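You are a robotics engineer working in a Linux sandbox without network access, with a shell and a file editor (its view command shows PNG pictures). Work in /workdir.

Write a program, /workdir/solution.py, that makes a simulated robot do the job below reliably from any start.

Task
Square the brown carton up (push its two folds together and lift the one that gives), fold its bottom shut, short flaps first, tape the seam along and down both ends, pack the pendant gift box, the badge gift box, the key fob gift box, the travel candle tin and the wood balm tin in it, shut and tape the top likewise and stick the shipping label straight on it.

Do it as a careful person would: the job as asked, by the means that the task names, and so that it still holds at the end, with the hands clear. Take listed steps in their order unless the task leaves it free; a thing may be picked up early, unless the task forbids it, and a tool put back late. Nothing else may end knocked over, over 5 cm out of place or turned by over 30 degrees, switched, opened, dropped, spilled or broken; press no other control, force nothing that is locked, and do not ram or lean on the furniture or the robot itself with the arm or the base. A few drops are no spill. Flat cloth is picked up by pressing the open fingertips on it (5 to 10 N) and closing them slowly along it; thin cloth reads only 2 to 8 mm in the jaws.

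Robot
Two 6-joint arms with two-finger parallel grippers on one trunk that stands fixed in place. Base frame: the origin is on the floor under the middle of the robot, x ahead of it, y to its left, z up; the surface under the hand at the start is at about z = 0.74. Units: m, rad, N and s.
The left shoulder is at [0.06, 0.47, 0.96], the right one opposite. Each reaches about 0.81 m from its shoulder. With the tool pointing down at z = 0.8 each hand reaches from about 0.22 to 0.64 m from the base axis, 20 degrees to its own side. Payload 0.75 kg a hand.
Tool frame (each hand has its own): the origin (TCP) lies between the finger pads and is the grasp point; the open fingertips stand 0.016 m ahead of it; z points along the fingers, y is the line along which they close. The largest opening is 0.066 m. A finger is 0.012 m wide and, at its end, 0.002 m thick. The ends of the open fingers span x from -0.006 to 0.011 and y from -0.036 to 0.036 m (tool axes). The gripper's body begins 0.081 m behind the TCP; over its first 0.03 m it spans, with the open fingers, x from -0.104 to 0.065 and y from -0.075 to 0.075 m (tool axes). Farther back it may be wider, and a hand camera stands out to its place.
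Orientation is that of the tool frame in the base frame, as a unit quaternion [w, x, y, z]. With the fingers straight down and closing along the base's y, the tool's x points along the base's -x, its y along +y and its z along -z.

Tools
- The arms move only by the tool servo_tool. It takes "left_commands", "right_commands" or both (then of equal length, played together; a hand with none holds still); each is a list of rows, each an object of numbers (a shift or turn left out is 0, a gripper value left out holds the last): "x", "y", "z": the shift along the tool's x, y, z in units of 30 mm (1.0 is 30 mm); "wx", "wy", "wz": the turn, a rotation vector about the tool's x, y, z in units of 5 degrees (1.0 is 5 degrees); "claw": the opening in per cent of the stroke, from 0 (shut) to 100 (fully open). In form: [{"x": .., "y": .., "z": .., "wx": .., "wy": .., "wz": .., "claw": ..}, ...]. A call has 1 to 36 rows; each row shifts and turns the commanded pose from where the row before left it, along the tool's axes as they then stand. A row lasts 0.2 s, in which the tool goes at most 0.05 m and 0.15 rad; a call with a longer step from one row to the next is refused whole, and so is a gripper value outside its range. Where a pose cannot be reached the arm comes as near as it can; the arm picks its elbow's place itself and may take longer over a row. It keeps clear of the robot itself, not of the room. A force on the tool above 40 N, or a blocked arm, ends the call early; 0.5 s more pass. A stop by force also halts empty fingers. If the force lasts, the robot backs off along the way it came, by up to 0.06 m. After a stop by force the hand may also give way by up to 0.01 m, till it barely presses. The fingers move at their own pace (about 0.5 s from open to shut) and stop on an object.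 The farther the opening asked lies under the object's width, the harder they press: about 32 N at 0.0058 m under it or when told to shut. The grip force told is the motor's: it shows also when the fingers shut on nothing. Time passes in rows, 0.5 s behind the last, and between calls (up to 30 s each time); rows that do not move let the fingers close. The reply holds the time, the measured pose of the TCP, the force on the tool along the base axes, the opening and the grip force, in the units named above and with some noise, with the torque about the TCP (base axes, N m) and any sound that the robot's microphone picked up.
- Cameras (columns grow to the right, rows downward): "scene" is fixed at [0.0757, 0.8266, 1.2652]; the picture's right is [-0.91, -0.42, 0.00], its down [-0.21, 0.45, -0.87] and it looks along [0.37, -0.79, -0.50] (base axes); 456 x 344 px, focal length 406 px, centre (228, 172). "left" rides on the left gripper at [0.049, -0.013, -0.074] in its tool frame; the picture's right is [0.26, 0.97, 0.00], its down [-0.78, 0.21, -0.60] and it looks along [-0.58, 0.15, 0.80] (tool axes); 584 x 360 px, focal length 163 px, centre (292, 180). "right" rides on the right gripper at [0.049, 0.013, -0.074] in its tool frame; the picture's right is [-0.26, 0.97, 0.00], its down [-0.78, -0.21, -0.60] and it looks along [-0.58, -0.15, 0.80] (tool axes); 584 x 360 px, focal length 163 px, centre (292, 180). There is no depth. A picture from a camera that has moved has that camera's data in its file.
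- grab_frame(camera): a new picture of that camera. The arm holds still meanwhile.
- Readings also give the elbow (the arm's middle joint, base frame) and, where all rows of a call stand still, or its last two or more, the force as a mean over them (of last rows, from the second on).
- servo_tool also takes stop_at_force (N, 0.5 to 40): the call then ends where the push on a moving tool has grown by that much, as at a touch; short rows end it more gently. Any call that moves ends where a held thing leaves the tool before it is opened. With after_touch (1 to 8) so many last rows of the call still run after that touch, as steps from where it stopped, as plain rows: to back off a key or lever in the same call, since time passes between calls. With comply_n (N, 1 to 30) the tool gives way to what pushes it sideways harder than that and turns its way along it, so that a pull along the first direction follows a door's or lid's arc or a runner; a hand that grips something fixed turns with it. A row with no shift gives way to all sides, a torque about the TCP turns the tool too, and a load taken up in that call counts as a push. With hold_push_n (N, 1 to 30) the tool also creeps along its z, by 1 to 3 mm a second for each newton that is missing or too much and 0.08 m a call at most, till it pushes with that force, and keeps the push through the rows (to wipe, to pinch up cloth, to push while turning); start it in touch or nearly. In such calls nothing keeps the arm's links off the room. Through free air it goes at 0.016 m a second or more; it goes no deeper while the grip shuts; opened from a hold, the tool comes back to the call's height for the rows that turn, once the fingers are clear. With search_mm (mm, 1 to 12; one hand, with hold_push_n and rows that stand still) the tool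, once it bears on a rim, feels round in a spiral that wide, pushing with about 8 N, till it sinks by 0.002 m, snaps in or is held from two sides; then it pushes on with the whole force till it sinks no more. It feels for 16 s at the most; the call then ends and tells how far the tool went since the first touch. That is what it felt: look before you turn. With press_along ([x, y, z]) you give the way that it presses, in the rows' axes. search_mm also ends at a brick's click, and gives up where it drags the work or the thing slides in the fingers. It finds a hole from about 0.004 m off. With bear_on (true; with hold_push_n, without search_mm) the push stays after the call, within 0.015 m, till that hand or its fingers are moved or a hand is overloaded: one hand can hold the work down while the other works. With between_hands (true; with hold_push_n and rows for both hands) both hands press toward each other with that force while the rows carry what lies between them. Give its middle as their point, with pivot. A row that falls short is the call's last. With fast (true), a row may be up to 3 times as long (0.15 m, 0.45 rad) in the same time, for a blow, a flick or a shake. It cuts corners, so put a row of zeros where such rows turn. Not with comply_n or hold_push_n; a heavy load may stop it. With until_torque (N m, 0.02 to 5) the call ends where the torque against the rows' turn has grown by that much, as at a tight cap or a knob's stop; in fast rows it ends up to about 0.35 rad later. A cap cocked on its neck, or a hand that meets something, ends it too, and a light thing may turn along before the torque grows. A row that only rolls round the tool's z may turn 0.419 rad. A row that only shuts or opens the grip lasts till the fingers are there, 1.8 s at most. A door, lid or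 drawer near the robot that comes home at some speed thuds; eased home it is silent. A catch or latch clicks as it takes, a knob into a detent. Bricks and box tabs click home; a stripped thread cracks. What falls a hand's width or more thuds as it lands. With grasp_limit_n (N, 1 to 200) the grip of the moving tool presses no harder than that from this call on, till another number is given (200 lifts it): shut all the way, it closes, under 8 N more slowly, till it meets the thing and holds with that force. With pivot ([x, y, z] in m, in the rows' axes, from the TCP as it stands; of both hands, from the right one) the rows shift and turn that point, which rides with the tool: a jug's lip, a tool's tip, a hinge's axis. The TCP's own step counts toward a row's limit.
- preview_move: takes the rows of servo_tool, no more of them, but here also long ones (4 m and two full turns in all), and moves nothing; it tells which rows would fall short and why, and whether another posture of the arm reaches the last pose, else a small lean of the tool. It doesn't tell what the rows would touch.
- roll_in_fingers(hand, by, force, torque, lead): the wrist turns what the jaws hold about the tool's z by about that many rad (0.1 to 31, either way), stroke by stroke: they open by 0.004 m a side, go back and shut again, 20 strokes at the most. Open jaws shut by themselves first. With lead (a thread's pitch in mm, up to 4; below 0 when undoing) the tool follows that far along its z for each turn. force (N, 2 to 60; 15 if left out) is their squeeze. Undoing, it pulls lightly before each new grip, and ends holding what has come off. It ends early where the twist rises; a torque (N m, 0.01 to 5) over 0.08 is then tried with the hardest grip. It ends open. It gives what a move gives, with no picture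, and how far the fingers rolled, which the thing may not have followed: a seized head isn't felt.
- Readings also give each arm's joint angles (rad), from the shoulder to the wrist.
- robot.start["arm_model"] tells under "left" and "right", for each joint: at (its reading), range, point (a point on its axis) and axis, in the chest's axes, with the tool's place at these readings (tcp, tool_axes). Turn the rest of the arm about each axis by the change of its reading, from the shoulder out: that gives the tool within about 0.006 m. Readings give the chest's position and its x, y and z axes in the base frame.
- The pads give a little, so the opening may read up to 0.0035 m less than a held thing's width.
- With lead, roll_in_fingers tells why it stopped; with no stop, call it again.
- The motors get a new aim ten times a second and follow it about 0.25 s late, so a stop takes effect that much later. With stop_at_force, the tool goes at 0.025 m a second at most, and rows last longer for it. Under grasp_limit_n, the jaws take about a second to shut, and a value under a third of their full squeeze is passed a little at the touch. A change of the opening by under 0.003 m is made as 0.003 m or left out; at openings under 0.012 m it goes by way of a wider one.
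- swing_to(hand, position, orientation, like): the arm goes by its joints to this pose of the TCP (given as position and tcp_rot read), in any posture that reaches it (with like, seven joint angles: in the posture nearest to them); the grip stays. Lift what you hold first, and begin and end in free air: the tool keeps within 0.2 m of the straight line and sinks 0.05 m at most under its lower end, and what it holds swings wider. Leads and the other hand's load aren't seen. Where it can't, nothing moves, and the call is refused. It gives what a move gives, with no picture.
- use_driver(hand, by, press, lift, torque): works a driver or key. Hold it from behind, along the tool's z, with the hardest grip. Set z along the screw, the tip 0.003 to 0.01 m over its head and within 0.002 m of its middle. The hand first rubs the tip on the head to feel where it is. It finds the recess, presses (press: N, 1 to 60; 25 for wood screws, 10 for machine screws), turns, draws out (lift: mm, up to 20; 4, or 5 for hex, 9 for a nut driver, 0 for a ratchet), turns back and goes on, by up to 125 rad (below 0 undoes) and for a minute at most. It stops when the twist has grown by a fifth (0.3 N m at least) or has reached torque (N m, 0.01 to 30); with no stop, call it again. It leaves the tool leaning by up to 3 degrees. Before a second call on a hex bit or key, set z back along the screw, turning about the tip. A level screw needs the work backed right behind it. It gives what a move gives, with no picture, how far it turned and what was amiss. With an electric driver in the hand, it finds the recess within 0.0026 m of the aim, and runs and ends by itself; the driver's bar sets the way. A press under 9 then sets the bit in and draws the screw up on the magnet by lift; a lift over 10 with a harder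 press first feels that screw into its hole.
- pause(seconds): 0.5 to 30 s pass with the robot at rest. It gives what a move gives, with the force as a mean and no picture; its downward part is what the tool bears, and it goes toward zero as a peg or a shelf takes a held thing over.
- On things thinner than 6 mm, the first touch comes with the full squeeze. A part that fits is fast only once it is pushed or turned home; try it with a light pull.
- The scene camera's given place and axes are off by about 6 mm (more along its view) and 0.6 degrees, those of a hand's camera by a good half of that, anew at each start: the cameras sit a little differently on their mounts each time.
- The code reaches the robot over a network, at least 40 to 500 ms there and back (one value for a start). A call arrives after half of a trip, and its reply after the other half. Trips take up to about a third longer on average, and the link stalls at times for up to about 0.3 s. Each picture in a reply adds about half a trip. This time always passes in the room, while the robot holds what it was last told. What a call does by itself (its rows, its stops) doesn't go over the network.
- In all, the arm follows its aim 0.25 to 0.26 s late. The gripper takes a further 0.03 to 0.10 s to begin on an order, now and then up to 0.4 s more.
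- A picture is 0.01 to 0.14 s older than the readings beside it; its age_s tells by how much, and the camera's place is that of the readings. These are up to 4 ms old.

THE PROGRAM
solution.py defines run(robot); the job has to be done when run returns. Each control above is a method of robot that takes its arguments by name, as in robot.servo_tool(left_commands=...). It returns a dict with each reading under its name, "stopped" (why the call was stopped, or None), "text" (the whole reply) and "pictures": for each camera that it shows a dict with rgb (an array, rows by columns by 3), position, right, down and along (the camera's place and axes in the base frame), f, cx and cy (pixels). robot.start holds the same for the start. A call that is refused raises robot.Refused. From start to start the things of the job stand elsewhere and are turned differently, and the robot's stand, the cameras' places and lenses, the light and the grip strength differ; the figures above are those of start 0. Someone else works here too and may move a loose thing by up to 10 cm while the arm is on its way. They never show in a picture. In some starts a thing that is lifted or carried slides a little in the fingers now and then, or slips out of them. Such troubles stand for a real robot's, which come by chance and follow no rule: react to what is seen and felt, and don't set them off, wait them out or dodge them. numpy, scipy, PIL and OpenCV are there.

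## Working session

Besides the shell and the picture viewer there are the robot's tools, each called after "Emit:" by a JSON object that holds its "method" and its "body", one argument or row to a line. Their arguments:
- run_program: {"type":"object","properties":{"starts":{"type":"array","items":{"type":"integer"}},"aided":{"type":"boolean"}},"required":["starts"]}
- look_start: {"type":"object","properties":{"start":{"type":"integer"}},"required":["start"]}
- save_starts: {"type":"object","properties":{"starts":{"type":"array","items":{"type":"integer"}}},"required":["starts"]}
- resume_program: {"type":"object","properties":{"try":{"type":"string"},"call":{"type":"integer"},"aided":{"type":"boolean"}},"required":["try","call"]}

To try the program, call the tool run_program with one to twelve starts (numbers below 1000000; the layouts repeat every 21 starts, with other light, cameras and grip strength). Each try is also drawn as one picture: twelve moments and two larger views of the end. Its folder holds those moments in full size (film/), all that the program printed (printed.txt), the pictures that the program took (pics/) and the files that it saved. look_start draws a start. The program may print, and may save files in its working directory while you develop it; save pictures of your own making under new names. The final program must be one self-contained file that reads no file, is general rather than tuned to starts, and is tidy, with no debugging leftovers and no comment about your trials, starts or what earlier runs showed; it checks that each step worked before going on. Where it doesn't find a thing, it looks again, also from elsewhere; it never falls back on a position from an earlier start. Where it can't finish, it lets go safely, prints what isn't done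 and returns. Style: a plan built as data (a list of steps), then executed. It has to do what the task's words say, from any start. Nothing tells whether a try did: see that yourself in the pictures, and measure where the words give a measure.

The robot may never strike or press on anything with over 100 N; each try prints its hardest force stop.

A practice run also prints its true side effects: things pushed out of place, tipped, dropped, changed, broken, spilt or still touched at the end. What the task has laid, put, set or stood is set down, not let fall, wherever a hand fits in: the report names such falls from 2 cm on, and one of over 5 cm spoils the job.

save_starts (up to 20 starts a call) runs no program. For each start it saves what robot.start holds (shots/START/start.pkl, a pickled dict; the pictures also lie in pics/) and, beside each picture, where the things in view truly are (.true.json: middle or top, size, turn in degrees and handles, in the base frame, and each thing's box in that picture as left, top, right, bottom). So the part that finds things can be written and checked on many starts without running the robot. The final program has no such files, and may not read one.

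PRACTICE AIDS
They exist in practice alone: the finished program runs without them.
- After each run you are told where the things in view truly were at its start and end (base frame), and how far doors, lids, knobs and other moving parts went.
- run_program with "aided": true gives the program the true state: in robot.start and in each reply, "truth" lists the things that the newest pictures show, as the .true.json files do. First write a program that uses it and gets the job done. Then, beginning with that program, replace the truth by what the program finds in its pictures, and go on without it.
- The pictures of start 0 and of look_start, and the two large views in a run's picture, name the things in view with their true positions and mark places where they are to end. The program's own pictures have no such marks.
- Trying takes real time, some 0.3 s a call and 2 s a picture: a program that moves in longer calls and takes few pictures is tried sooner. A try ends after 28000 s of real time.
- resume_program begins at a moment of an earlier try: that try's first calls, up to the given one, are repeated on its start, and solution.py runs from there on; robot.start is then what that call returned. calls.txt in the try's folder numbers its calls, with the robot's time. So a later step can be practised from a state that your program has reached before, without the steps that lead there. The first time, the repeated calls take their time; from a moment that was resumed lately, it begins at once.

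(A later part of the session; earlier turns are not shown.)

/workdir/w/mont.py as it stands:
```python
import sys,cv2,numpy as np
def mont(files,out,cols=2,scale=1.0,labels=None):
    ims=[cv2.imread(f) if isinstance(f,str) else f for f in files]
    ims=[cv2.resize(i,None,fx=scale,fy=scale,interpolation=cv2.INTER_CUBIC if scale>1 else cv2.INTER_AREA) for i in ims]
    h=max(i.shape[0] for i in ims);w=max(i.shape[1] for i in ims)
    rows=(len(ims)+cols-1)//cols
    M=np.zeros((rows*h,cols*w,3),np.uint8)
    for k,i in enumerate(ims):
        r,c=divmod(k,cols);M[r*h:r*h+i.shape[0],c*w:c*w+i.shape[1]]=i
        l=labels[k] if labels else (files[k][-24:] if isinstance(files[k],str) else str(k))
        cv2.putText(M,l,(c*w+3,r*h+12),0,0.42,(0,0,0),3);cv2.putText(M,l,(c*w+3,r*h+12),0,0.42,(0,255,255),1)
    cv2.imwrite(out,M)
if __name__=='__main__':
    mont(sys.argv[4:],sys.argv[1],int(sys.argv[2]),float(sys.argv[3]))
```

```bash
cd /workdir; cat w/src/6_setup.py w/src/7_carton.py
```

```text
# ---------------------------------------------------------------- setting the carton up

REST = (0.18, -0.26, 2.05, 0.0, 1.35, 0.18)
SURVEY = [(0.64, 0.0, 2.15, 0.9, 0.55, -0.2), (0.99, 0.45, 1.38, -0.3, 1.1, -2.0), (0.4, 0.5, 1.44, 0.75, 1.45, -0.4),
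          (0.46, 0.6, 1.3, 0.84, 1.16, 1.65), (1.15, 0.5, 1.26, -0.37, 1.12, 1.2), (0.9, 0.45, 1.45, 0.05, 0.6, 1.2)]
LOOKOUTS = [REST, (0.3, 0.15, 1.4, 0.0, 1.5, 0.3), (0.7, 0.1, 1.5, 0.0, 1.45, -0.6), (-0.3, 0.0, 1.7, 0.0, 1.4, 0.6)]
FLAT_PLACE = shift(0.405, 0.02, TABLE) @ turn(Z, -4)


class Job:
    """What is known about the work so far."""

    def __init__(self, robot):
        self.rig = Rig(robot)
        self.carton = None
        self.places = {}
        self.gun_home = self.gun_in_tool = None
        self.put_back = {}


def both(goal_of):
    return {hand: goal_of(SIDE[hand]) for hand in HANDS}


def leaning(side, tilt):
    """The tool pointing down, with its wrist leant out to this side."""
    return turn(X, -side * tilt) @ DOWN


def tilted(way, azimuth, tilt):
    """The attitude nearest to `way` whose wrist is leant from upright toward this azimuth."""
    z = -vec(sin(tilt) * cos(azimuth), sin(tilt) * sin(azimuth), cos(tilt))
    axis = np.cross(way[:3, 2], z)
    return spin(axis / max(norm(axis), 1e-9) * np.arctan2(norm(axis), way[:3, 2] @ z)) @ attitude(way)


def homeward(hand, pose, tilt):
    return tilted(pose, heading(SHOULDER[hand] - place(pose)), tilt)


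def survey(job):
    rig = job.rig
    for hand in reversed(HANDS):
        rig.swing(hand, vec(*REST))
    for attempt in range(3):
        views = [rig.look("scene")]
        for hand in HANDS:
            for q in SURVEY:
                rig.travel({hand: q}, claw=100)
                views.append(rig.look(hand))
            rig.travel({hand: REST})
        try:
            calibration, job.carton = calibrate(views)
            rig.adopt(calibration)
            return search(job, THINGS)
        except Trouble:
            if attempt == 2:
                raise


def watch(job, y=None):
    """Bring both hands to where their cameras see the carton from above and from both sides."""
    y = place(job.carton.pose)[1] if y is None else y
    job.rig.travel(both(lambda s: tip(vec(0.35, 0.6 * y + s * 0.21, 1.03), leaning(s, 20))), claw=100)


def match_carton(views, carton, squared, flaps):
    up = carton.upper_end()

    def guess(x):
        angles = {(up, wall): carton.flaps.get((up, wall), 0) + x[4 + wall] for wall in range(4)}
        return Carton(slide(carton.pose, x), carton.squared + x[3], {**carton.flaps, **angles})

    spread = np.r_[0.03, 0.03, 8, squared, flaps, flaps] + 1e-6
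    result = fit([Sighting(v, CARTON, lambda x, v=v: v.local(guess(x).corners())) for v in views], spread)
    return result.share * (result.hits > 60), guess(result.x)


def track(job, cameras=HANDS + ("scene",), guesses=None, squared=0, flaps=(0, 0)):
    """Bring the carton's place on the table up to date; returns the pictures that were taken for it.

    `squared` and `flaps` tell how unsure the angles of its walls and of its upper long and short flaps are.
    """
    views, guesses = [job.rig.look(camera) for camera in cameras], guesses or [job.carton]
    best = (0, None)
    for (x, y), guess in product(sorted(product(np.linspace(-0.1, 0.1, 5), repeat=2), key=norm)[:21], guesses):
        found = match_carton(views, replace(guess, pose=shift(x, y, 0) @ guess.pose), squared, flaps)
        best = max(best, found, key=lambda pair: pair[0])
        if best[0] > 0.75 and guess is guesses[-1]:
            break
    print(' m%.2f' % best[0], end='')
    if best[0] < 0.58:
        raise Trouble("the carton does not look as it should")
    job.carton = best[1]
    return views


def search(job, things, hands=HANDS):
    """Look from one place after another, till it is known where each of these things lies."""
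    rig = job.rig
    for lookout, hand in product(LOOKOUTS, hands):
        missing = [thing for thing in things if job.places.get(thing.name) is None]
        if missing:
            rig.travel({hand: lookout}, claw=100)
            view = rig.look(hand)
            rig.travel({hand: REST})
            job.places.update({thing.name: thing.find(view) for thing in missing})
    for thing in things:
        if job.places[thing.name] is None:
            raise Trouble(f"the {thing.name} is not to be found")


def locate(job, thing, hands=HANDS):
    search(job, [thing], hands)
    return job.places[thing.name]


def approach(job, hand, thing, above):
    """Bring the hand to above(pose) of a thing that may have been moved; returns its pose."""
    for _ in range(6):
        pose = locate(job, thing, [hand])
        job.rig.travel({hand: above(pose)}, claw=100)
        found = job.places[thing.name] = thing.find(job.rig.look(hand), pose)
        if found is not None and apart(found, pose)[0] < 0.012:
            return found
    raise Trouble(f"the {thing.name} is not where it is expected")


def drag(job, start, end, reach, height, force):
    """Press a fingertip of each hand on the carton, and drag it from one level frame to another."""
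    rig = job.rig

    def fingers(frame, lift, force=0):
        tips = {hand: frame @ shift(0, SIDE[hand] * reach, height + lift) @ DOWN for hand in HANDS}
        return {hand: tip(place(pose), homeward(hand, pose, 28), -Z * force) for hand, pose in tips.items()}

    rig.travel(fingers(start, 0.05), claw=0)
    rig.move(fingers(start, 0.015), fingers(start, 0), fingers(start, 0, force), step=0.008)
    rig.move(*[fingers(blend(start, end, t), 0, force) for t in np.linspace(0.1, 1, 10)], step=0.01, swivel=0.04)
    rig.move(fingers(end, 0), fingers(end, 0.04), step=0.015)
    job.carton = replace(job.carton, pose=end @ inv(start) @ job.carton.pose)


def straighten(job):
    """Bring the flat carton to the middle of the free room."""
    for _ in range(4):
        job.rig.travel(both(lambda s: tip(vec(0.38, 0.03 + s * 0.15, 0.93), leaning(s, 20))), claw=0)
        track(job, squared=3)
        on_table = job.carton.pose @ FLAT_MIDDLE @ inv(LYING)
        distance, angle = apart(on_table, FLAT_PLACE)
        if distance < 0.015 and angle < 0.1 or job.carton.squared > 15:
            return
        drag(job, on_table, FLAT_PLACE, 0.11, 0.009, 5)
    raise Trouble("the flat carton does not follow the fingers")


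PAD = vec(TIP[0], -FINGER, TIP[2])
# The walls' angle, the squeeze, how hard the left hand presses down, the left and the right tool's
# tilt, how far the carton has been taken to the right, and how far it is tipped up on the left.
OPENING = [(8, 17, 8), (11, 17, 8), (15, 17, 8), (20, 15, 8), (25, 11, 8), (30, 8, 8), (40, 4, 6)]
RAISING = [(50, 3, 3, 32, 22), (56, 3, 0, 32, 24), (60, 3, 0, 32, 25, 0, 2), (64, 3, 0, 32, 26, 0.05, 2),
           (68, 3, 0, 36, 28, 0.11, 2)]
CREASING = [(80, 3, 0, 44, 35, 0.11, 4), (92, 3, 0, 50, 42, 0.11, 10), (105, 3, 0, 56, 48, 0.11, 16),
            (120, 3, 0, 62, 54, 0.11, 21), (137, 4, 0, 68, 58, 0.11, 25)]
EASING = [(120, 3, 0, 62, 54, 0.11, 21), (105, 2, 0, 56, 48, 0.11, 14), (95, 1, 0, 48, 42, 0.11, 6),
          (88, 0, 0, 44, 38, 0.11, 1)]


def at_folds(carton, angle, squeeze=0, press=0, left_tilt=32, right_tilt=20, drift=0, tipped=0, bite=-0.001, play=0, lift=0):
    """The stage with the left fingertips at the left fold, and a right fingertip `bite` up the right fold."""
    frame = carton.pose @ shift(-LENGTH / 2, -WIDTH / 2 - 0.003, 0) @ inv(LYING)
    T = shift(0, -drift, lift) @ turn(X, tipped)
    left = apply(T, vec(0, LENGTH + 0.001 + play, 0))
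    right = apply(T, vec(0, -WIDTH * cos(angle) - play, WIDTH * sin(angle) + bite))
    inward = unit(left - right)
    return {"left": tip(left, leaning(1, left_tilt), -squeeze * inward - Z * press).moved(frame),
            "right": tip(right, leaning(-1, right_tilt), squeeze * inward, PAD).moved(frame)}


def push_folds(job, height):
    """Push the flat carton's folds together, with the right fingertip this high over the table as it feels it.

    Pushed lower, the carton is as stiff as a plate; pushed higher, it slips under the finger.
    """
    rig, hands = job.rig, partial(at_folds, job.carton)

    def off_the_fold(bite, force=0):
        return {"right": replace(hands(2, bite=bite, play=0.012)["right"], push=-Z * force)}

    rig.move({**hands(2, 0, 4, play=0.012), **off_the_fold(-WIDTH * sin(2), 4)}, step=0.004)
    table = apply(rig.tool("right"), PAD)[2]
    bite = table - TABLE + height - 0.008
    for _ in range(6):
        rig.move(off_the_fold(bite), step=0.004)
        rig.settle("right", within=0.001)
        rig.move(hands(2, 0, 4, bite=bite, play=0.002), hands(2, 5, 6, bite=bite), step=0.004)
        too_high = apply(rig.tool("right"), PAD)[2] - table - height
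        print(' h%.1f' % ((too_high + height) * 1e3), end='')
        if abs(too_high) < 0.0012:
            break
        bite -= 0.5 * too_high
        rig.move(hands(2, 0, 4, bite=bite, play=0.002), step=0.004)
    for squeeze in (9, 13, 17):
        rig.move(hands(5, squeeze, 6, bite=bite), step=0.004)


def open_walls(job):
    """Push the folds together and lift the right one, pausing for the creases to give, till the walls stand half open."""
    rig, height = job.rig, 0.0076
    for _ in range(4):
        straighten(job)
        hands, start = partial(at_folds, job.carton), max(job.carton.squared, 2)
        rig.travel(hands(start, play=0.012, lift=0.1), claw={"left": 0, "right": 100})
        rig.move(hands(start, play=0.012, lift=0.012))
        rig.settle(*HANDS)
        if start < 6:
            push_folds(job, height)
        else:
            rig.move(hands(start, 0, 4, play=0.012), hands(start, 5, 6), step=0.004)
        for stage in OPENING:
            if stage[0] > start:
                rig.move(hands(*stage), step=0.007)
        too_wide = rig.miss("left")[1] - rig.miss("right")[1] - 0.004
        print(' span %.0f' % (too_wide * 1e3 + 4), end='')
        if abs(too_wide) < 0.007:
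            return
        height += 0.001 * np.sign(too_wide)
        rig.move(*[hands(angle, 3, 4) for angle in (30, 20, 10, 2)], hands(2, play=0.012), hands(2, play=0.012, lift=0.1), step=0.008)
    raise Trouble("the walls do not open")


def square_up(job):
    """Push the walls well past square, since they spring back, and let them return gently."""
    rig = job.rig
    open_walls(job)
    for stages in (RAISING, CREASING, EASING):
        rig.move(*[at_folds(job.carton, *stage) for stage in stages], step=0.007, swivel=0.05)
    rig.nudge(right=vec(0, -0.006, 0.015), step=0.003)
    rig.nudge(left=vec(0, 0.015, 0), right=vec(0, -0.02, 0.02), step=0.008)
    rig.nudge(left=vec(0, 0.03, 0.13), right=vec(0, -0.02, 0.05))
    pose = shift(-0.11 * Y) @ job.carton.pose
    watch(job, place(pose)[1])
    track(job, guesses=[Carton(pose, angle) for angle in (86, 70, 50)], squared=8)
    if job.carton.squared < 65:
        raise Trouble("the walls have sprung back")


# ---------------------------------------------------------------- turning and folding

STANDING = TABLE + 0.051 + FLAP
SEATED = TABLE + 0.051 + BOARD / 2
ON_ITS_SIDE = TABLE + WIDTH / 2 + BOARD
SHORT_RIM, LONG_RIM = 0.0475, 0.051
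TOP, END = LONG_RIM + BOARD / 2, (LENGTH + BOARD) / 2


def level(x, y, z, yaw=0):
    return shift(x, y, z) @ turn(Z, yaw)


def slew(job, end):
    """Bring the shut carton to another place on the table."""
    for _ in range(3):
        drag(job, job.carton.deck(), end, 0.092, TOP, 5)
        watch(job)
        track(job)
        distance, angle = apart(job.carton.deck(), end)
        if distance < 0.015 and angle < 0.1:
            return
    raise Trouble("the carton does not follow the fingers")


def roll(job, first, last, grip, end, top):
    """Take the carton between both hands by its end walls, and set it down at `end` with its top facing `top`.

    The hands roll from `first` to `last`: at 0 their cameras face the robot, at 90 upward.
    `grip` gives how far ahead of the middle they hold at 0, how far above it, and by how much the
    right hand is above that and the left below: so their squeeze brings leaning walls square.
    """
    rig, before, start = job.rig, job.carton, job.carton.deck()

    def turned():
        return along(job.carton.pose, Z) @ top > 0.7

    def square():
        return abs(job.carton.squared - 90) < 6

    def hands(frame, t, play=0, squeeze=0):
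        angle = first + t * (last - first)
        tilt = 9 * sin(angle)
        return both(lambda s: tip(vec(grip[0], s * (END + play), grip[1] - s * grip[2]),
                                  pointing(vec(sin(tilt), -s * cos(tilt), 0), -X), -s * squeeze * Y)
                    .moved(frame @ turn(Y, angle)))

    def aloft(frame):
        return shift(0, 0, 0.905 - frame[2, 3]) @ frame

    if turned():
        if square():
            return
        first = last
    rig.travel(hands(shift(0.11 * Z) @ start, 0, 0.035), claw=94)
    rig.move(hands(shift(0.03 * Z) @ start, 0, 0.018), hands(start, 0, 0.014))
    print(' z%.0f,%.0f' % (rig.miss("left")[2] * 1e3, rig.miss("right")[2] * 1e3), end='')
    rig.settle(*HANDS)
    rig.move(hands(start, 0), hands(start, 0, 0, 10), step=0.004)
    try:
        rig.move(*[hands(blend(aloft(start), aloft(end), t), t, 0, 10) for t in np.linspace(0, 1, 13)], step=0.015)
    except Blocked:
        rig.move(hands(aloft(start), 0, 0, 10), hands(start, 0, 0, 10), step=0.01)
        raise
    rig.move(hands(shift(0.012 * Z) @ end, 1, 0, 10), step=0.012)
    rig.move(hands(shift(-0.002 * Z) @ end, 1, 0, 10), step=0.004)
    rig.move(*[hands(end, 1, 0, squeeze) for squeeze in (8, 6, 4, 2, 0)], hands(end, 1, 0.014), step=0.002)
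    rig.move(hands(shift(0.02 * Z) @ end, 1, 0.025), hands(shift(0.11 * Z) @ end, 1, 0.045))
    job.carton = replace(before, pose=end @ turn(Y, last - first) @ inv(start) @ before.pose, squared=88)
    watch(job)
    track(job, guesses=[job.carton, before], squared=4)
    if not turned():
        raise Trouble("the carton has slipped from the hands")
    if not square():
        raise Trouble("the walls are not square")


def fold_short_flaps(job, to):
    """Push both short flaps in and crease them in the jaws, so that they stay in.

    The push begins briskly, since the open tube shears under a slow one. While the hands hold
    the end walls they take the carton to `to`.
    """
    rig, deck = job.rig, job.carton.deck()

    def pushing(angle, radius, tilt, gap=0.003):
        inward, height = radius * sin(angle) - gap * cos(angle), radius * cos(angle) + gap * sin(angle)
        return both(lambda s: tip(vec(0, s * (LENGTH / 2 - inward), SHORT_RIM + height), leaning(s, tilt)).moved(deck))

    def astride(inward, height, tilt, frame=deck):
        return both(lambda s: tip(vec(0, s * (LENGTH / 2 - inward), SHORT_RIM + height), leaning(s, tilt)).moved(frame))

    rig.travel(pushing(-20, 0.1, 45), claw=0)
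    rig.move(pushing(-15, 0.06, 50))
    rig.move(pushing(25, 0.06, 47), pushing(55, 0.057, 41), step=0.044, swivel=0.13)
    rig.move(*[pushing(a, 0.055, 55 - 0.3 * a) for a in range(60, 91, 10)],
             *[pushing(a, 0.05, 28 - (a - 90) / 4) for a in range(100, 131, 10)], step=0.012)
    rig.move(*[pushing(a, 0.05, 22) for a in range(120, 50, -15)], astride(0.016, 0.045, 8))
    rig.move(astride(0.016, 0.03, 8), claw=85)
    rig.move(astride(0.016, -0.042, 8), step=0.01)
    rig.move(astride(0.008, -0.042, 5), claw=40)
    rig.move(astride(0.004, -0.042, 2), claw=10)
    rig.hold(*HANDS)
    if min(rig.reading[hand + "_grip_force"] for hand in HANDS) < 4:
        raise Trouble("a short flap is not in the jaws")
    rig.move(astride(0.005, -0.042, 6), claw=22)
    rig.move(*[astride(0.005, -0.042 + 0.012 * sin(180 * t) ** 0.5, 6, blend(deck, to, t)) for t in np.linspace(0.05, 0.95, 10)],
             astride(0.005, -0.042, 6, to), step=0.015)
    rig.move(astride(0.016, -0.035, 10, to), claw=85)
    rig.move(astride(0.016, 0.03, 22, to), step=0.015)
    rig.move({hand: tip(apply(rig.goal(hand).pose, TIP) + Z * 0.075, homeward(hand, rig.goal(hand).pose, 40)) for hand in HANDS})
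    job.carton = replace(job.carton.folded(SHORT, 98), pose=to @ inv(deck) @ job.carton.pose)
    watch(job)
    track(job, squared=3)


def on_long_flap(side, angle, radius, gap):
    """A point off the outer face of the far (1) or near (-1) long flap."""
    inward, height = radius * sin(angle) - gap * cos(angle), radius * cos(angle) + gap * sin(angle)
    return vec(side * (WIDTH / 2 + 0.001 - inward), 0, LONG_RIM + height)


def fold_long_flaps(job, to):
    """Fold the long flaps one after the other, and slide the carton to `to` while both are down.

    A push on one flap would shove the light carton away: so the other finger takes it up, first
    low on its own flap and then by holding the folded flap down. The flaps spring back half way.
    """
    rig, before, deck = job.rig, job.carton, job.carton.deck()
    rest = dict(zip((before.upper_end(), -before.upper_end()), before.long_flaps()))
    first = 1 if rest[1] > max(rest[-1], 25) else -1
    ways, across, extra = {1: tilted(DOWN, 52, 50), -1: tilted(DOWN, 210, 42)}, deck[:3, 0], 0

    def finger(side, angle, force=0, out=0, frame=deck, thrust=0):
        radius, slope = np.interp(angle, (-45, 0, 35, 90), (0.068, 0.064, 0.063, 0.056)) + out, max(angle, 0)
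        push = -force * vec(side * cos(slope), 0, sin(slope)) - side * thrust * X
        return tip(on_long_flap(side, angle, radius, 0.004), ways[side], push).moved(frame)

    def pushing(angle, force=0, out=0, frame=deck):
        return both(lambda s: finger(s, angle, force, out, frame))

    def resistance(side, angle):
        stiffest = 7 if abs(rest[side]) < 20 else 2.5
        return np.clip(0.55 * (angle - rest[side]), 0, np.interp(angle, (25, 65, 90), (stiffest, 4, 5)))

    def bend(goals):
        """The left arm is soft across the seam, so its push is made up until it keeps step."""
        nonlocal extra
        for _ in range(4):
            rig.move({**goals, "left": replace(goals["left"], push=goals["left"].push - extra * across)}, step=0.008)
            lag = rig.miss("left") @ across
            print(' %.0f' % (lag * 1e3), end='') if abs(lag) > 0.008 else 0
            extra = np.clip(extra + 150 * lag, -6, 9)
            if abs(lag) < 0.005:
                print('(%.0f)' % extra, end='') if abs(extra) > 3 else 0
                return

    def fold(side, backing):
        for angle in (8, 15, 23, 32, 45, 60, 75, 90):
            force = resistance(side, angle)
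            bend(both(lambda s: finger(s, angle, force) if s == side else backing(thrust=force * cos(angle))))
        print(' /', end='')

    start = {side: min(angle, 5) for side, angle in rest.items()}
    rig.travel(both(lambda s: finger(s, start[s] / 2 - 12, out=0.075)), both(lambda s: finger(s, start[s] - 14, out=0.035)), claw=0)
    rig.move(both(lambda s: finger(s, start[s] - 10)))
    rig.settle(*HANDS)
    for angle in np.arange(min(start.values()), 0, 12):
        bend(both(lambda s: finger(s, angle, min(resistance(1, angle), resistance(-1, angle)))))
    print(' |', end='')
    low = partial(finger, -first, 6, out=-0.024)
    bend(both(lambda s: finger(s, 0, resistance(s, 0)) if s == first else low(thrust=resistance(first, 0))))
    fold(first, low)
    extra = 0
    bend(both(lambda s: finger(s, 90, 12) if s == first else finger(s, 0, resistance(s, 0))))
    fold(-first, partial(finger, first, 90, 12))
    rig.move(pushing(90, 10), pushing(90, 6), pushing(90, 6, frame=to), step=0.008)
    rig.move(*[pushing(angle, 0, out, to) for angle, out in ((80, 0), (60, 0), (40, 0.007), (25, 0.037))], step=0.012)
    before = job.carton = replace(before, pose=to @ inv(deck) @ before.pose)
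    watch(job)
    track(job, guesses=[before.folded(walls, 49) for walls in (LONG, LONG[:1], LONG[1:])], squared=2, flaps=(8, 0))
    if job.carton.long_flaps().min() < 35:
        raise Trouble("a long flap still stands up")
    if apart(job.carton.deck(), to)[0] > 0.02:
        raise Trouble("the carton has slid away")


def spread_long_flaps(job):
    """Bend both long flaps out, to make room for a hand in the carton."""
    rig, deck = job.rig, job.carton.deck()
    ways = {1: tilted(turn(Z, 90) @ DOWN, 124, 36), -1: tilted(turn(Z, -90) @ DOWN, 289, 33)}

    def pushing(angle, radius, force=0):
        return both(lambda s: tip(on_long_flap(s, angle, radius, -0.004), ways[s],
                                  force * vec(s * cos(angle), 0, sin(angle)), PAD * vec(1, -1, 1)).moved(deck))

    rig.travel(pushing(6, 0.11), claw=100)
    rig.move(pushing(10, 0.06))
    rig.settle(*HANDS)
    rig.move(*[pushing(angle, 0.06, force) for angle, force in ((0, 0), (-8, 4), (-20, 6), (-35, 6), (-50, 6), (-65, 5), (-80, 5))], step=0.008)
    rig.move(*[pushing(angle, 0.06) for angle in (-65, -45, -25)], pushing(-10, 0.11), step=0.012)
    job.carton = job.carton.folded(LONG, -40)
    watch(job)
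    track(job, flaps=(12, 0))
    if job.carton.long_flaps().max() > -22:
        raise Trouble("a long flap still stands up")
```

```bash
cd /workdir; cat w/src/8_taping.py w/src/8a_packing.py; cat w/dev.py w/lib.py w/rep.py
```

```text
# ---------------------------------------------------------------- taping

GRIP = shift(0.05, 0, -0.005) @ axes(X, -Y, -Z) @ turn(Y, 35)
REARING = vec(0.348, -0.315, TABLE)
GUN_HULL = np.vstack([drum(*ROLLER[:2], ROLLER_RADIUS, (-0.029, 0.025))[0], TAPE_ROLL.corners,
                      block((0.06, 0.2), (-0.02, 0.03), (-0.029,))])


def gun_goal(job, gun, push=0 * Z):
    """The right hand's goal that puts the gun at this pose.

    A gun that has cocked in the jaws is left so, and only its roller is brought to its place.
    """
    cocked = turn_about(ROLLER, Z, -np.degrees(np.arcsin(job.gun_in_tool[1, 0])))
    return Goal(gun @ cocked @ inv(job.gun_in_tool), np.array(push, float), apply(job.gun_in_tool, ROLLER))


def reared(lying, t, lift=0):
    """The gun on its way from lying flat (t = 0) to standing on its roller (t = 1).

    It is drawn back meanwhile, so that the hand clears the carton, and swings to the right of the
    forearm's line, so that the wrist does not pass through straight.
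    """
    lying = shift(min(1, 4 * t) * np.minimum(REARING - place(lying), 0) * (X + Y)) @ lying
    swing = np.clip(heading(place(lying) - SHOULDER["right"]) - 33 - heading(lying[:3, 0]), -50, -10)
    gun = lying @ turn_about(HUB, Z, swing * t) @ shift(ROLLER) @ turn(Y, 45 * t) @ turn(X, 55 * t ** 3) @ shift(-ROLLER)
    return shift(0, 0, TABLE + lift - apply(gun, GUN_HULL)[:, 2].min()) @ gun


def see_gun(job):
    """Bring the gun's pose in the hand up to date."""
    rig, known = job.rig, job.gun_in_tool
    if rig.gap("right") < 0.012:
        raise Trouble("the tape gun has slipped from the hand")
    result = fit_world([rig.look("right")], [HANDLE_AND_HUB], lambda x: rig.tool("right") @ nudge(x) @ known,
                       (0.003, 0.002, 0.003, 0.02, 0.08, 0.08), reaches=(40, 30, 20, 12, 6, 4, 4))
    if result.hits < 40:
        raise Trouble("the tape gun is not in the hand as it should be")
    job.gun_in_tool = nudge(result.x) @ known


def take_gun(job):
    """Grip the handle and rear the gun up on its roller, since it would twist out if lifted flat."""
    rig, arm = job.rig, job.rig.arms["right"]
    lying = approach(job, "right", GUN, lambda pose: Goal(shift(0.09 * Z) @ pose @ GRIP))
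    if job.gun_home is None or apart(lying, job.gun_home)[0] > 0.03:
        job.gun_home = lying
    rig.move({"right": Goal(shift(0.03 * Z) @ lying @ GRIP)}, claw=62)
    rig.settle("right")
    rig.move({"right": Goal(lying @ GRIP)}, step=0.01)
    rig.settle("right")
    rig.grip("right", 0)
    if not 0.015 < rig.gap("right") < 0.026:
        raise Trouble("the hand has missed the tape gun")
    job.gun_in_tool, job.put_back["right"] = inv(rig.tool("right")) @ lying, put_gun_back
    see_gun(job)
    arm.weight, arm.weight_at = GUN_WEIGHT / 2, apply(job.gun_in_tool, GUN_BALANCE)
    rig.move(*[{"right": gun_goal(job, reared(lying, t, 0.002 * t))} for t in np.linspace(0.1, 1, 10)], swivel=0.05)
    arm.weight = GUN_WEIGHT
    rig.move({"right": gun_goal(job, reared(lying, 1, 0.05))})
    see_gun(job)


def put_gun_back(job):
    rig, arm, lying = job.rig, job.rig.arms["right"], job.gun_home
    see_gun(job)
    rig.move({"right": gun_goal(job, reared(lying, 1, 0.05))}, step=0.025)
    see_gun(job)
    rig.move({"right": gun_goal(job, reared(lying, 1, 0.002))}, step=0.012)
    arm.weight = GUN_WEIGHT / 2
    rig.move(*[{"right": gun_goal(job, reared(lying, t, 0.002 * t))} for t in np.linspace(0.9, 0.1, 9)], swivel=0.05)
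    see_gun(job)
    rig.move({"right": gun_goal(job, lying)}, swivel=0.05)
    arm.weight = 0
    job.put_back.clear()
    rig.grip("right", 70)
    rig.nudge(right=vec(-0.01, 0, 0.09))


@dataclass(frozen=True)
class Spot:
    """A point of the tape's way, in the carton's level frame, and how far the gun leans ahead there.

    `facing` is 0 on the first end wall, 90 on top and 180 on the last.
    """
    along_seam: float
    height: float
    facing: float
    lean: float

    def point(self):
        return vec(0, self.along_seam, self.height)

    def normal(self):
        return vec(0, -cos(self.facing), sin(self.facing))


FIRST_WALL = [Spot(-END, TOP - depth, 0, lean) for depth, lean in ((0.044, -52), (0.026, -54), (0.008, -55))]
FIRST_EDGE = [Spot(-END, TOP, facing, lean) for facing, lean in ((0, -54), (30, -36), (60, -18), (90, 0))]
SEAM = [Spot(s, TOP, 90, max(0, 100 * s)) for s in np.linspace(-0.1, 0.1, 11)]
LAST_EDGE = [Spot(END, TOP, facing, lean) for facing, lean in ((90, 10), (120, 27), (150, 44), (180, 60))]
LAST_WALL = [Spot(END, TOP - depth, 180, 60) for depth in (0.007, 0.026, 0.044)]


def rolling(job, spot, force=0, clear=0):
    """The stage with the roller pressed on a spot, or held clear of it."""
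    deck, roller = job.carton.deck(), spot.point() + spot.normal() * (ROLLER_RADIUS + 0.001 + clear)
    gun = deck @ shift(roller) @ turn(X, -spot.lean) @ axes(-Z, -Y, -X) @ shift(-ROLLER)
    return {"right": gun_goal(job, gun, along(deck, -force * spot.normal()))}


def dab(job, spot):
    """Press the roller on a spot of a wall, ever harder, till the tape is heard to run.

    Each time the gun gives in the jaws, it is lifted off and sighted anew.
    """
    rig, forces = job.rig, [1, 2, 3, 3, 4, 4, 5, 5, 7, 9, 11]
    while forces:
        rig.move(rolling(job, spot, clear=0.008), step=0.01, swivel=0.06)
        see_gun(job)
        rig.move(rolling(job, spot, clear=0.008))
        rig.settle("right")
        rig.heard("rip")
        gap, aim = rig.gap("right"), spot
        while forces and rig.gap("right") < gap + 0.0006:
            force = forces.pop(0)
            rig.move(rolling(job, aim, force), step=0.004)
            too_high = aim.height + rig.miss("right")[2] - spot.height
            if rig.heard("rip"):
                print('R', end='')
                forces.clear()
            else:
                aim = replace(aim, height=aim.height - 0.6 * too_high)
        print("%.0f/f%d/g%.1f" % ((TOP - spot.height - too_high) * 1e3, force, rig.gap("right") * 1e3), end=" ")
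        rig.move(rolling(job, aim), rolling(job, aim, clear=0.008), step=0.008)


def stroke(job, spots):
    """Roll the tape on along the top."""
    rig = job.rig
    rig.move(rolling(job, spots[0], clear=0.008), step=0.015)
    see_gun(job)
    rig.move(rolling(job, spots[0], clear=0.008))
    rig.settle("right")
    rig.move(rolling(job, spots[0]), rolling(job, spots[0], 6), step=0.004)
    rig.move(*[rolling(job, spot, 6) for spot in spots[1:]], step=0.007)
    rig.move(rolling(job, spots[-1]), rolling(job, spots[-1], clear=0.008), step=0.008)


def hold_seam(job):
    """Press both long flaps down, one with each finger of the left hand."""
    rig, deck = job.rig, job.carton.deck()

    def holding(height, force=0):
        way = pointing(vec(0, -sin(36), -cos(36)), Y)
        return {"left": tip(vec(0, 0.07, TOP + height), way, -Z * force).moved(deck)}

    rig.travel(holding(0.1), claw=90)
    rig.move(holding(0.06))
    rig.settle("left")
    rig.move(holding(0.04, 4), holding(0.002, 12), holding(0.002, 22), step=0.008)
    if abs(rig.miss("left")[2]) > 0.012:
        raise Trouble("the long flaps do not lie flat")


def hold_flap(job):
    """Move the left hand out of the gun's way, to press on the far flap alone."""
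    rig, deck = job.rig, job.carton.deck()

    def holding(height, force=0):
        way = pointing(tilted(DOWN, 50, 48)[:3, 2], -X)
        return {"left": tip(vec(0.058, 0.02, TOP + height), way, -Z * force).moved(deck)}

    rig.nudge(left=along(deck, vec(0, 0, 0.001)))
    rig.nudge(left=along(deck, vec(0.01, 0.03, 0.05)))
    rig.travel(holding(0.05), claw=0)
    rig.move(holding(0.002), holding(0.002, 18), step=0.012)


def cut(job):
    """Tip the gun back, so that the tape lies over the blade, and draw it away till the tape parts."""
    rig, spot = job.rig, Spot(END, TOP - 0.05, 180, 35)
    rig.heard("snap")
    rig.move(rolling(job, spot, clear=0.025), step=0.01, swivel=0.05)
    for height in (0.05, 0.08, 0.11):
        rig.move(rolling(job, replace(spot, height=TOP + height), clear=0.025), step=0.015)
        if rig.heard("snap"):
            return


def lay_strip(job):
    """Lay a strip up one end wall, along the seam and down the other."""
    rig, waiting = job.rig, Spot(-END - 0.06, TOP + 0.02, 90, 0)
    locate(job, GUN, ["right"])
    hold_seam(job)
    take_gun(job)
    rig.move(rolling(job, waiting), step=0.025)
    rig.move(rolling(job, FIRST_WALL[0], clear=0.025), step=0.025)
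    for spot in FIRST_WALL:
        dab(job, spot)
    rig.move(*[rolling(job, spot, clear=0.01) for spot in FIRST_EDGE], swivel=0.035)
    stroke(job, SEAM[:6])
    hold_flap(job)
    stroke(job, SEAM[4:])
    rig.move(*[rolling(job, spot, clear=0.01) for spot in LAST_EDGE], swivel=0.06)
    for spot in LAST_WALL:
        dab(job, spot)
    cut(job)
    job.carton = job.carton.folded(LONG, 90)
    rig.nudge(left=Z * 0.001)
    rig.nudge(left=vec(0, 0.1, 0.06))
    rig.travel({"left": REST})
    rig.move(rolling(job, SEAM[5], clear=0.04), rolling(job, waiting), step=0.025)
    put_gun_back(job)
    rig.travel({"right": REST}, claw=100)


def is_taped(job):
    """Look at the seam from both ends; tape shows as a change of colour from the card beside it."""
    watch(job)
    views = track(job, HANDS, [job.carton.folded(LONG, angle) for angle in (90, 49)], flaps=(5, 0))
    if job.carton.long_flaps().min() < 80:
        return False
    rig, deck = job.rig, job.carton.deck()
    rig.travel({"left": tip(vec(0, 0.16, 0.1), pointing(vec(0, -0.4, -1), -Z)).moved(deck),
                "right": tip(vec(0, -0.17, 0.1), pointing(vec(0.5, 0.5, -1), -Z)).moved(deck)})
    views += [rig.look(hand) for hand in HANDS]
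    watch(job)

    def taped(spot, view):
        point = spot.point() - Z * 0.006 * (spot.facing != 90)
        if along(deck, spot.normal()) @ unit(place(view.pose) - apply(deck, point)) < 0.15:
            return False
        pixels = view.pixel(view.local(apply(deck, point + block((-0.045, -0.012, 0.012, 0.045), (0,), (0,)))))[None]
        colours = np.array([sample(image, pixels)[0] for image in (view.u, view.v, np.log(view.bright))])
        change = norm(colours[:, 1:3].mean(1) - colours[:, ::3].mean(1))
        return change > 0.15 and colours[2].min() > -1.2

    return all([any([taped(spot, view) for view in views]) for spot in FIRST_WALL + SEAM + LAST_WALL])


def tape(job):
    if job.carton.long_flaps().min() > 80 and is_taped(job):
        return
    lay_strip(job)
    if not is_taped(job):
        raise Trouble("the tape does not stick all the way")


# ---------------------------------------------------------------- packing

FLOOR, CARRY = -0.048, 0.22
# The hand in the frame of a thing's foot. It leans toward its camera, and so fits into the carton.
PINCH = shift(0.013 * Z) @ DOWN @ turn(Y, -22) @ shift(-TIP[0], 0, -0.008)
HAND_HULL = np.vstack([block((-0.002, 0.008), (-0.033, 0.033), (0.016,)), block((-0.007, 0.014), (-0.04, 0.04), (0,)),
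                       block((-0.01, 0.018), (-0.05, 0.05), (-0.02, -0.045)), block((-0.02, 0.02), (-0.078, 0.078), (-0.075,)),
                       block((0.062,), (-0.03, 0, 0.03), (-0.071, -0.091)), block((0.03,), (0,), (-0.12, -0.15))])


def best_pinch(job, hand, thing, pose):
    """The frame of the thing's foot, turned so that hand and arm have the most room."""
    others = [other.outline(job.places[other.name]) for other in THINGS
              if other is not thing and job.places.get(other.name) is not None]
    others = np.vstack(others + [CARTON.points(job.carton.corners())])

    def room(foot):
        try:
            joints = [job.rig.arms[hand].solve(shift(0, 0, lift) @ foot @ PINCH, REST) for lift in (0, 0.08)]
        except Trouble:
            return -1
        gap = norm(apply(foot @ PINCH, HAND_HULL)[:, None] - others, axis=2).min()
        ease = min(min(q[4] / 0.4, (q[2] - 0.6) / 0.4, (2.9 - abs(q[5])) / 0.4) for q in joints)
        return min(gap / 0.025, ease, 1) - 0.03 * abs(joints[0][5])

    return max((pose @ shift(0, 0, -thing.height) @ turn(Z, yaw) for yaw in range(0, 360, thing.symmetry)), key=room)


def holds(rig, hand, thing):
    return abs(rig.gap(hand) - thing.width + 0.001) < 0.005


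def set_back(job, hand, thing, grip):
    rig = job.rig
    if holds(rig, hand, thing):
        rig.nudge(**{hand: Z * max(0, 0.97 - place(rig.goal(hand).pose)[2])})
        carry(rig, hand, shift(CARRY * Z) @ grip)
        rig.move({hand: Goal(grip)}, step=0.012)


def carry(rig, hand, pose):
    """Turn the wrist first and travel then, so that the hand keeps its height."""
    q = rig.arms[hand].solve(pose)
    rig.travel({hand: np.r_[rig.arms[hand].q[:5], q[5]]}, {hand: q})


def pick(job, thing):
    """Take a thing from the table; returns the hand that has it."""
    rig = job.rig
    hand = "left" if locate(job, thing)[1, 3] > 0 else "right"
    pose = approach(job, hand, thing, lambda pose: Goal(shift(0.08 * Z) @ best_pinch(job, hand, thing, pose) @ PINCH))
    grip = best_pinch(job, hand, thing, pose) @ PINCH
    rig.travel({hand: Goal(shift(0.045 * Z) @ grip)}, claw=min(100, (thing.width + 0.014) / 0.00066))
    rig.settle(hand)
    share, seen = thing.match(rig.look(hand), pose); print('   low %.2f %.0f' % (share, apart(seen, pose)[0] * 1e3), end='')
    if share < 0.4 or apart(seen, pose)[0] > 0.008:
        raise Trouble(f"the {thing.name} has been moved")
    rig.move({hand: Goal(grip)}, step=0.01)
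    if rig.miss(hand)[2] > 0.009:
        raise Trouble(f"a finger has come down on the {thing.name}")
    rig.settle(hand)
    rig.grip(hand, 0, limit=10)
    if not holds(rig, hand, thing):
        raise Trouble(f"the hand has missed the {thing.name}")
    job.put_back[hand] = partial(set_back, hand=hand, thing=thing, grip=grip)
    rig.move({hand: Goal(shift(0.03 * Z) @ grip)}, step=0.008)
    rig.move({hand: Goal(shift(CARRY * Z) @ grip)})
    return hand


def pack(job, thing, berth):
    """Set a thing down with its foot at `berth` in the carton's level frame."""
    rig = job.rig
    hand = pick(job, thing)

    def at_height(z, lean=0):
        pose = job.carton.deck() @ berth @ PINCH
        pose = shift(0, 0, z - pose[2, 3]) @ pose
        return {hand: Goal(turn_about(place(pose), X, -SIDE[hand] * lean) @ pose)}

    carry(rig, hand, at_height(0.985, 25)[hand].pose)
    if not holds(rig, hand, thing):
        raise Trouble(f"the {thing.name} has slipped from the hand")
    track(job)
    foot = job.carton.deck() @ berth
    goal = foot @ PINCH
    rig.move(at_height(0.97, 20), at_height(0.885))
    rig.settle(hand)
    rig.move({hand: Goal(shift(0.012 * Z) @ goal)}, step=0.012)
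    rig.settle(hand)
    rig.move({hand: Goal(shift(-0.002 * Z) @ goal)}, step=0.004)
    rig.grip(hand, min(100, (thing.width + 0.01) / 0.00066))
    job.put_back.clear()
    job.places[thing.name] = None
    rig.move(at_height(0.885), step=0.012)
    packed = thing.shows(rig.look(hand), foot @ shift(0, 0, thing.height)); item(job, thing, hand)
    rig.move(at_height(0.985, 25))
    rig.travel({hand: REST}, claw=100)
    if not packed:
        raise Trouble(f"the {thing.name} is not in its place in the carton")

# ======== development tail
import pickle, base64, zlib, traceback
np.set_printoptions(suppress=True,linewidth=200,precision=1)
class Spy:
    def __init__(s,r,n=0): s.r=r;s.n=n;s.start=r.start;s.Refused=r.Refused;s.T={};s.seen=[];s.log=[];s.packed=set()
    def __getattr__(s,k):
        def f(**a):
            s.n+=1
            o=getattr(s.r,k)(**a)
            for l in o['text'].splitlines():
                if l.startswith('heard') and HEAR: print('    #',s.n,l)
                elif 'short' in l or 'meet' in l: print('    #',s.n,'TEXT',l[:200])
            if o.get('stopped'): print('    #',s.n,'STOP',o['stopped'][11:85])
            for t in o.get('truth') or ():
                p=s.T.get(t['name'])
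                if p and t['name'] not in s.packed and 'carton' not in t['name'] and 'leaflet' not in t['name'] and t['centre'][2]<p['centre'][2]+.003>t['centre'][2]-.003>p['centre'][2]-.006 and (t['centre'][2]<.765 or 'feeder' in t['name']) and norm(np.subtract(p['centre'],t['centre']))>.006: print('    # MOVED',t['name'][:9],p['n'],I(p['centre']),p['yaw'],'->',s.n,I(t['centre']),t['yaw'])
            if o.get('truth'): s.seen=o['truth'];s.T.update({t['name']:dict(t,n=s.n) for t in o['truth']})
            return o
        return f
HEAR=False
_play=Rig.play
def play(self,tracks,claw=None,**o):
    _play(self,tracks,claw,**o)
    for h in tracks:
        a=self.arms[h];self.robot.log.append(dict(n=self.robot.n,h=h,q=a.q,got=self.joints(h),slack=a.slack,trim=a.trim.copy(),push=a.goal.push,w=a.weight,F=self.reading[h+'_wrist_force'],gap=round(self.gap(h)*1e3,1),gf=self.reading[h+'_grip_force'],truth={t['name']:t for t in self.robot.seen if 'flap' not in t['name']},sent=inverse(h,a.sent,a.q)+a.offset))
Rig.play=play
_look=Rig.look
def look(self,c):
    v=_look(self,c);v.n=self.robot.n;VIEWS.append(dict(n=v.n,camera=c,pose=v.pose,white=v.white,focal=v.focal,centre=v.centre,truth=self.robot.seen,tool={h:self.tool(h) for h in HANDS},gap={h:self.gap(h) for h in HANDS},rgb=v.rgb));return v
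Rig.look=look;VIEWS=[]
PARTS={'':(0,-.076,0),'back wall':(0,.076,0),'left wall':(.11,0,0),'right wall':(-.11,0,0)}
for e,s_ in(('bottom',-1),('top',1)): PARTS.update({f'front {e} flap':(0,-.076,s_*.051),f'back {e} flap':(0,.076,s_*.051),f'left {e} flap':(.11,0,s_*.047),f'right {e} flap':(-.11,0,s_*.047)})
def st(job,tag=''):
    r=job.rig;print('  ',r.robot.n,tag,*[f"{h[0]} miss {r.miss(h)*1e3} {np.degrees(rotvec(r.tool(h)@inv(r.goal(h).pose)))} F {np.array(r.reading[h+'_wrist_force'])} g{r.gap(h)*1e3:.0f}" for h in HANDS])
def truth(job,*cams,tag=''):
    r=job.rig;n0=r.robot.n
    for c in cams: r.look(c)
    T={k:t for k,t in r.robot.T.items() if t['n']>(n0 if cams else n0-4)};o=[];P=[];Q=[];wall=None
    for n,t in T.items():
        k=n[13:]
        if n.startswith('brown carton') and k in PARTS:
            P.append(PARTS[k]);Q.append(t['pivot'] if 'flap' in k else t['centre'])
            if 'flap' in k and abs(t['now'])>1.5: o.append(''.join(w[0] for w in k.split()[:2])+' %.0f'%t['now'])
            if 'wall' in k: wall=t['now'] if 'back' not in k else 180-t['now']
    s=''
    if wall is not None and wall>80 and wall<100 and len(P)>2:
        P,Q=np.array(P),np.array(Q);M=np.eye(4);M[:3,:3]=Rotation.align_vectors(Q-Q.mean(0),P-P.mean(0))[0].as_matrix();M[:3,3]=Q.mean(0)-M[:3,:3]@P.mean(0);job.true=M
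        s=f'c {I(place(M))} y{heading(M[:3,0])-90:.0f}'
        if job.carton: s+=f' e {I(place(inv(Carton(M,90).deck())@job.carton.deck()))} {wrap(heading(job.carton.pose[:3,0])-heading(M[:3,0])):.1f}'
    elif 'brown carton' in T:
        t=T['brown carton'];s=f"front {t['centre']} yaw {t['yaw']+90} tilt {t['tilt']}"
        if job.carton: s+=f" est {apply(job.carton.pose,vec(0,-.076,0))*1e3} {heading(job.carton.pose[:3,0])-90:.1f} {job.carton.squared:.0f}"
    print(' >>',r.robot.n,tag,s,'w',wall,*[a for a in o if not a.endswith((' 90',' 97',' 98'))])
def I(v): return ','.join('%.0f'%(a*1e3) for a in v)
def gun(job,*cams,tag=''):
    from scipy.optimize import least_squares
    r=job.rig
    for c in cams: r.look(c)
    t=r.robot.T.get('red tape gun')
    if not t or t['n']<r.robot.n-2: print('   no gun');return
    est=r.tool('right')@job.gun_in_tool;c,h=np.array(t['centre']),np.array(t['handles'][0])
    def res(w):
        G=spin(w)@attitude(est);return np.r_[(along(G,vec(.0938,.0169,0))-(c-h))*1000,np.degrees(np.arccos(np.clip(G[2,2],-1,1)))-t['tilt'],w*2]
    G=shift(h)@spin(least_squares(res,np.zeros(3)).x)@attitude(est);D=inv(Carton(job.true,90).deck() if hasattr(job,'true') else job.carton.deck());L=D@G
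    print('   G',r.robot.n,tag,'at',I(apply(L,ROLLER)-Z*TOP),'e-t',I(apply(D@est,ROLLER)-apply(L,ROLLER)),'t%.0f l%.0f y%.0f'%(np.degrees(np.arctan2(-L[1,0],-L[2,0])),np.degrees(np.arcsin(L[2,2])),np.degrees(np.arcsin(L[1,2]))),'miss',I(along(D,r.miss('right'))),'F',I(along(D,np.array(r.reading['right_wrist_force']))/1e3),'g%.1f'%(r.gap('right')*1e3))
    job.truegun=G
def item(job,thing,hand):
    t=job.rig.robot.T.get(thing.name);job.rig.robot.packed.add(thing.name)
    if not t or t['n']<job.rig.robot.n: print('     not seen');return
    c=np.array(t['centre']);tool=job.rig.tool(hand)
    print(' I',thing.name[:5],'t',t['tilt'],I(apply(inv(Carton(job.true,90).deck()),c)) if hasattr(job,'true') else '',end='')
def checkpoint(job,name):
    r=job.rig;spy=r.robot;r.robot=None;rd=r.reading;r.reading={k:v for k,v in rd.items() if k.startswith(HANDS)}
    d={k:v for k,v in vars(job).items()}
    pickle.dump((spy.n,pack(d)),open(f'state_{name}.pkl','wb'));r.robot=spy
def pack(o):
    if isinstance(o,dict): return {k:pack(v) for k,v in o.items()}
    if isinstance(o,(list,tuple)): return type(o)(pack(v) for v in o)
    if type(o).__name__ in globals() and hasattr(o,'__dict__') and not isinstance(o,type): return {'__c':type(o).__name__,**pack(vars(o))}
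    return o
def unpack(o):
    if isinstance(o,dict):
        d={k:unpack(v) for k,v in o.items() if k!='__c'}
        if '__c' not in o: return d
        x=object.__new__(globals()[o['__c']]);vars(x).update(d);return x
    if isinstance(o,(list,tuple)): return type(o)(unpack(v) for v in o)
    return o
def run(robot):
    if STATE:
        n,d=pickle.loads(zlib.decompress(base64.b64decode(STATE)));job=object.__new__(Job);vars(job).update(FRESH());vars(job).update(unpack(d));job.rig.robot=Spy(robot,n)
    else: job=Job(Spy(robot))
    try:
        for number,step in list(enumerate(PLAN))[FIRST:LAST+1]:
            if not carry_out(job,*step): print('GAVE UP');break
            print(f' [{number}]',end='');checkpoint(job,number+1)
            if AFTER and number in (1,2,3,8,14,15,19): truth(job)
        if 'extra' in globals(): extra(job)
    except Exception as e: print('FAILED at call',job.rig.robot.n,type(e).__name__,e,[f'{f.name}:{f.lineno}' for f in traceback.extract_tb(e.__traceback__)[1:]]);truth(job,'scene')
    pickle.dump(job.rig.robot.log,open('log.pkl','wb'));pickle.dump(VIEWS,open('views.pkl','wb'))
def failed(job,e):
    print('   FAILED at call',job.rig.robot.n,[f'{f.name}:{f.lineno}' for f in traceback.extract_tb(e.__traceback__)[1:]]);truth(job,'scene')
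def FRESH(): return dict(put_back={},places={},gun_in_tool=None,gun_home=None)
AFTER=True

def lab(job,*cams,tag=''):
    r=job.rig
    for c in cams: r.look(c)
    t,f=r.robot.T.get('shipping label'),r.robot.T.get('label feeder')
    print('   L',r.robot.n,tag,*([I(t['centre']),'yaw',t['yaw'],'tilt',t['tilt'],'size',I(t['size']),'z',I(t['foot_top_z'])] if t and t['n']>r.robot.n-len(cams) else ['unseen']),'feeder',*([I(f['centre']),f['yaw']] if f else []),'tip',I(apply(r.tool('left'),TIP)),'miss',I(r.miss('left')),'F',I(np.array(r.reading['left_wrist_force'])/1e3),'g%.1f'%(r.gap('left')*1e3))
import glob,pickle,time,sys,os
for f in sorted(glob.glob('/workdir/w/src/*.py')): exec(compile(open(f).read(),f,'exec'))
np.set_printoptions(suppress=True,linewidth=200,precision=2)
sys.path.insert(0,'/workdir/w')
from mont import mont
def j6(q): return np.array([q[i] for i in(0,1,3,4,5,6)])
def mkview(pic,cam,white,joints=None):
    v=View(pic,white);v.camera=cam
    if cam!='scene': v.joints=inverse(cam,v.told@inv(MOUNT[cam]),joints) if 0 else joints;v.in_tool=inv(forward(cam,joints))@v.told
    return v
def overlay(v,shape,C,edge=None,scale=1):
    im=cv2.resize(v.rgb[...,::-1],None,fx=scale,fy=scale,interpolation=cv2.INTER_CUBIC)
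    P=shape.points(C)
    for p in v.pixel(P[P[:,2]>.015]): cv2.circle(im,tuple(np.clip((p+.5)*scale,-9,9999).astype(int).tolist()),0,(255,0,0))
    if edge is not None:
        for p in edge: cv2.circle(im,tuple(((p+.5)*scale).astype(int).tolist()),1,(0,255,0))
    return im
BODY=np.vstack([block((-.002,.008),(-.035,.035),(.016,)),block((-.02,.02),(-.078,.078),(-.071,-.096)),block((.04,.062),(-.03,.03),(-.071,-.091)),block((-.115,0),(-.02,.02),(-.094,-.139)),block((-.03,.03),(-.03,.03),(-.2,))])
def loadviews(run):
    out=[]
    for d in pickle.load(open(rd(run)+'/views.pkl','rb')):
        P=d['pose'];v=View(dict(rgb=d['rgb'],position=P[:3,3],right=P[:3,0],down=P[:3,1],along=P[:3,2],f=d['focal'],cx=d['centre'][0]+.5,cy=d['centre'][1]+.5),d['white'])
        v.camera=d['camera'];v.n=d['n'];v.truth={t['name']:t for t in d['truth']};v.tool=d['tool'];v.gap=d['gap'];out.append(v)
    return out
def rectify(v,T,xs,ys,res=.0005,grid=.02,gamma=.8):
    us=np.arange(*xs,res);ws=np.arange(ys[1],ys[0],-res);U,W=np.meshgrid(us,ws)
    uv=v.pixel(v.local(apply(T,np.dstack([U,W,0*U])))).astype(np.float32)
    im=cv2.remap((255*(v.rgb[...,::-1]/255.)**gamma).astype(np.uint8),uv[...,0],uv[...,1],cv2.INTER_CUBIC)
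    for u in np.arange(np.ceil(xs[0]/grid)*grid,xs[1]-res,grid):
        i=int((u-xs[0])/res);im[::5,i]=(255,0,0);cv2.putText(im,'%d'%round(u*1000),(i-12,25),0,.35,(0,0,0),1)
    for w in np.arange(np.ceil(ys[0]/grid)*grid,ys[1],grid):
        i=min(int((ys[1]-w)/res),len(ws)-1);im[i,::5]=(255,0,0);cv2.putText(im,'%d'%round(w*1000),(0,i),0,.35,(0,0,0),1)
    return im
def rd(run):
    p=f'/workdir/runs/{run}'.rstrip('/')
    return p if os.path.isdir(p) else glob.glob(p+'*')[0]
import glob
def rep(f,*pairs):
    f=glob.glob(f'/workdir/w/src/{f}*')[0] if '.' not in f else '/workdir/w/'+f
    s=open(f).read()
    for a,b in zip(pairs[::2],pairs[1::2]):
        assert a in s,(f,a)
        s=s.replace(a,b)
    open(f,'w').write(s)
def between(f,a,b,new):
    f=glob.glob(f'/workdir/w/src/{f}*')[0];s=open(f).read();i=s.index(a);j=s.index(b,i) if b else len(s)
    open(f,'w').write(s[:i]+new+s[j:])
```

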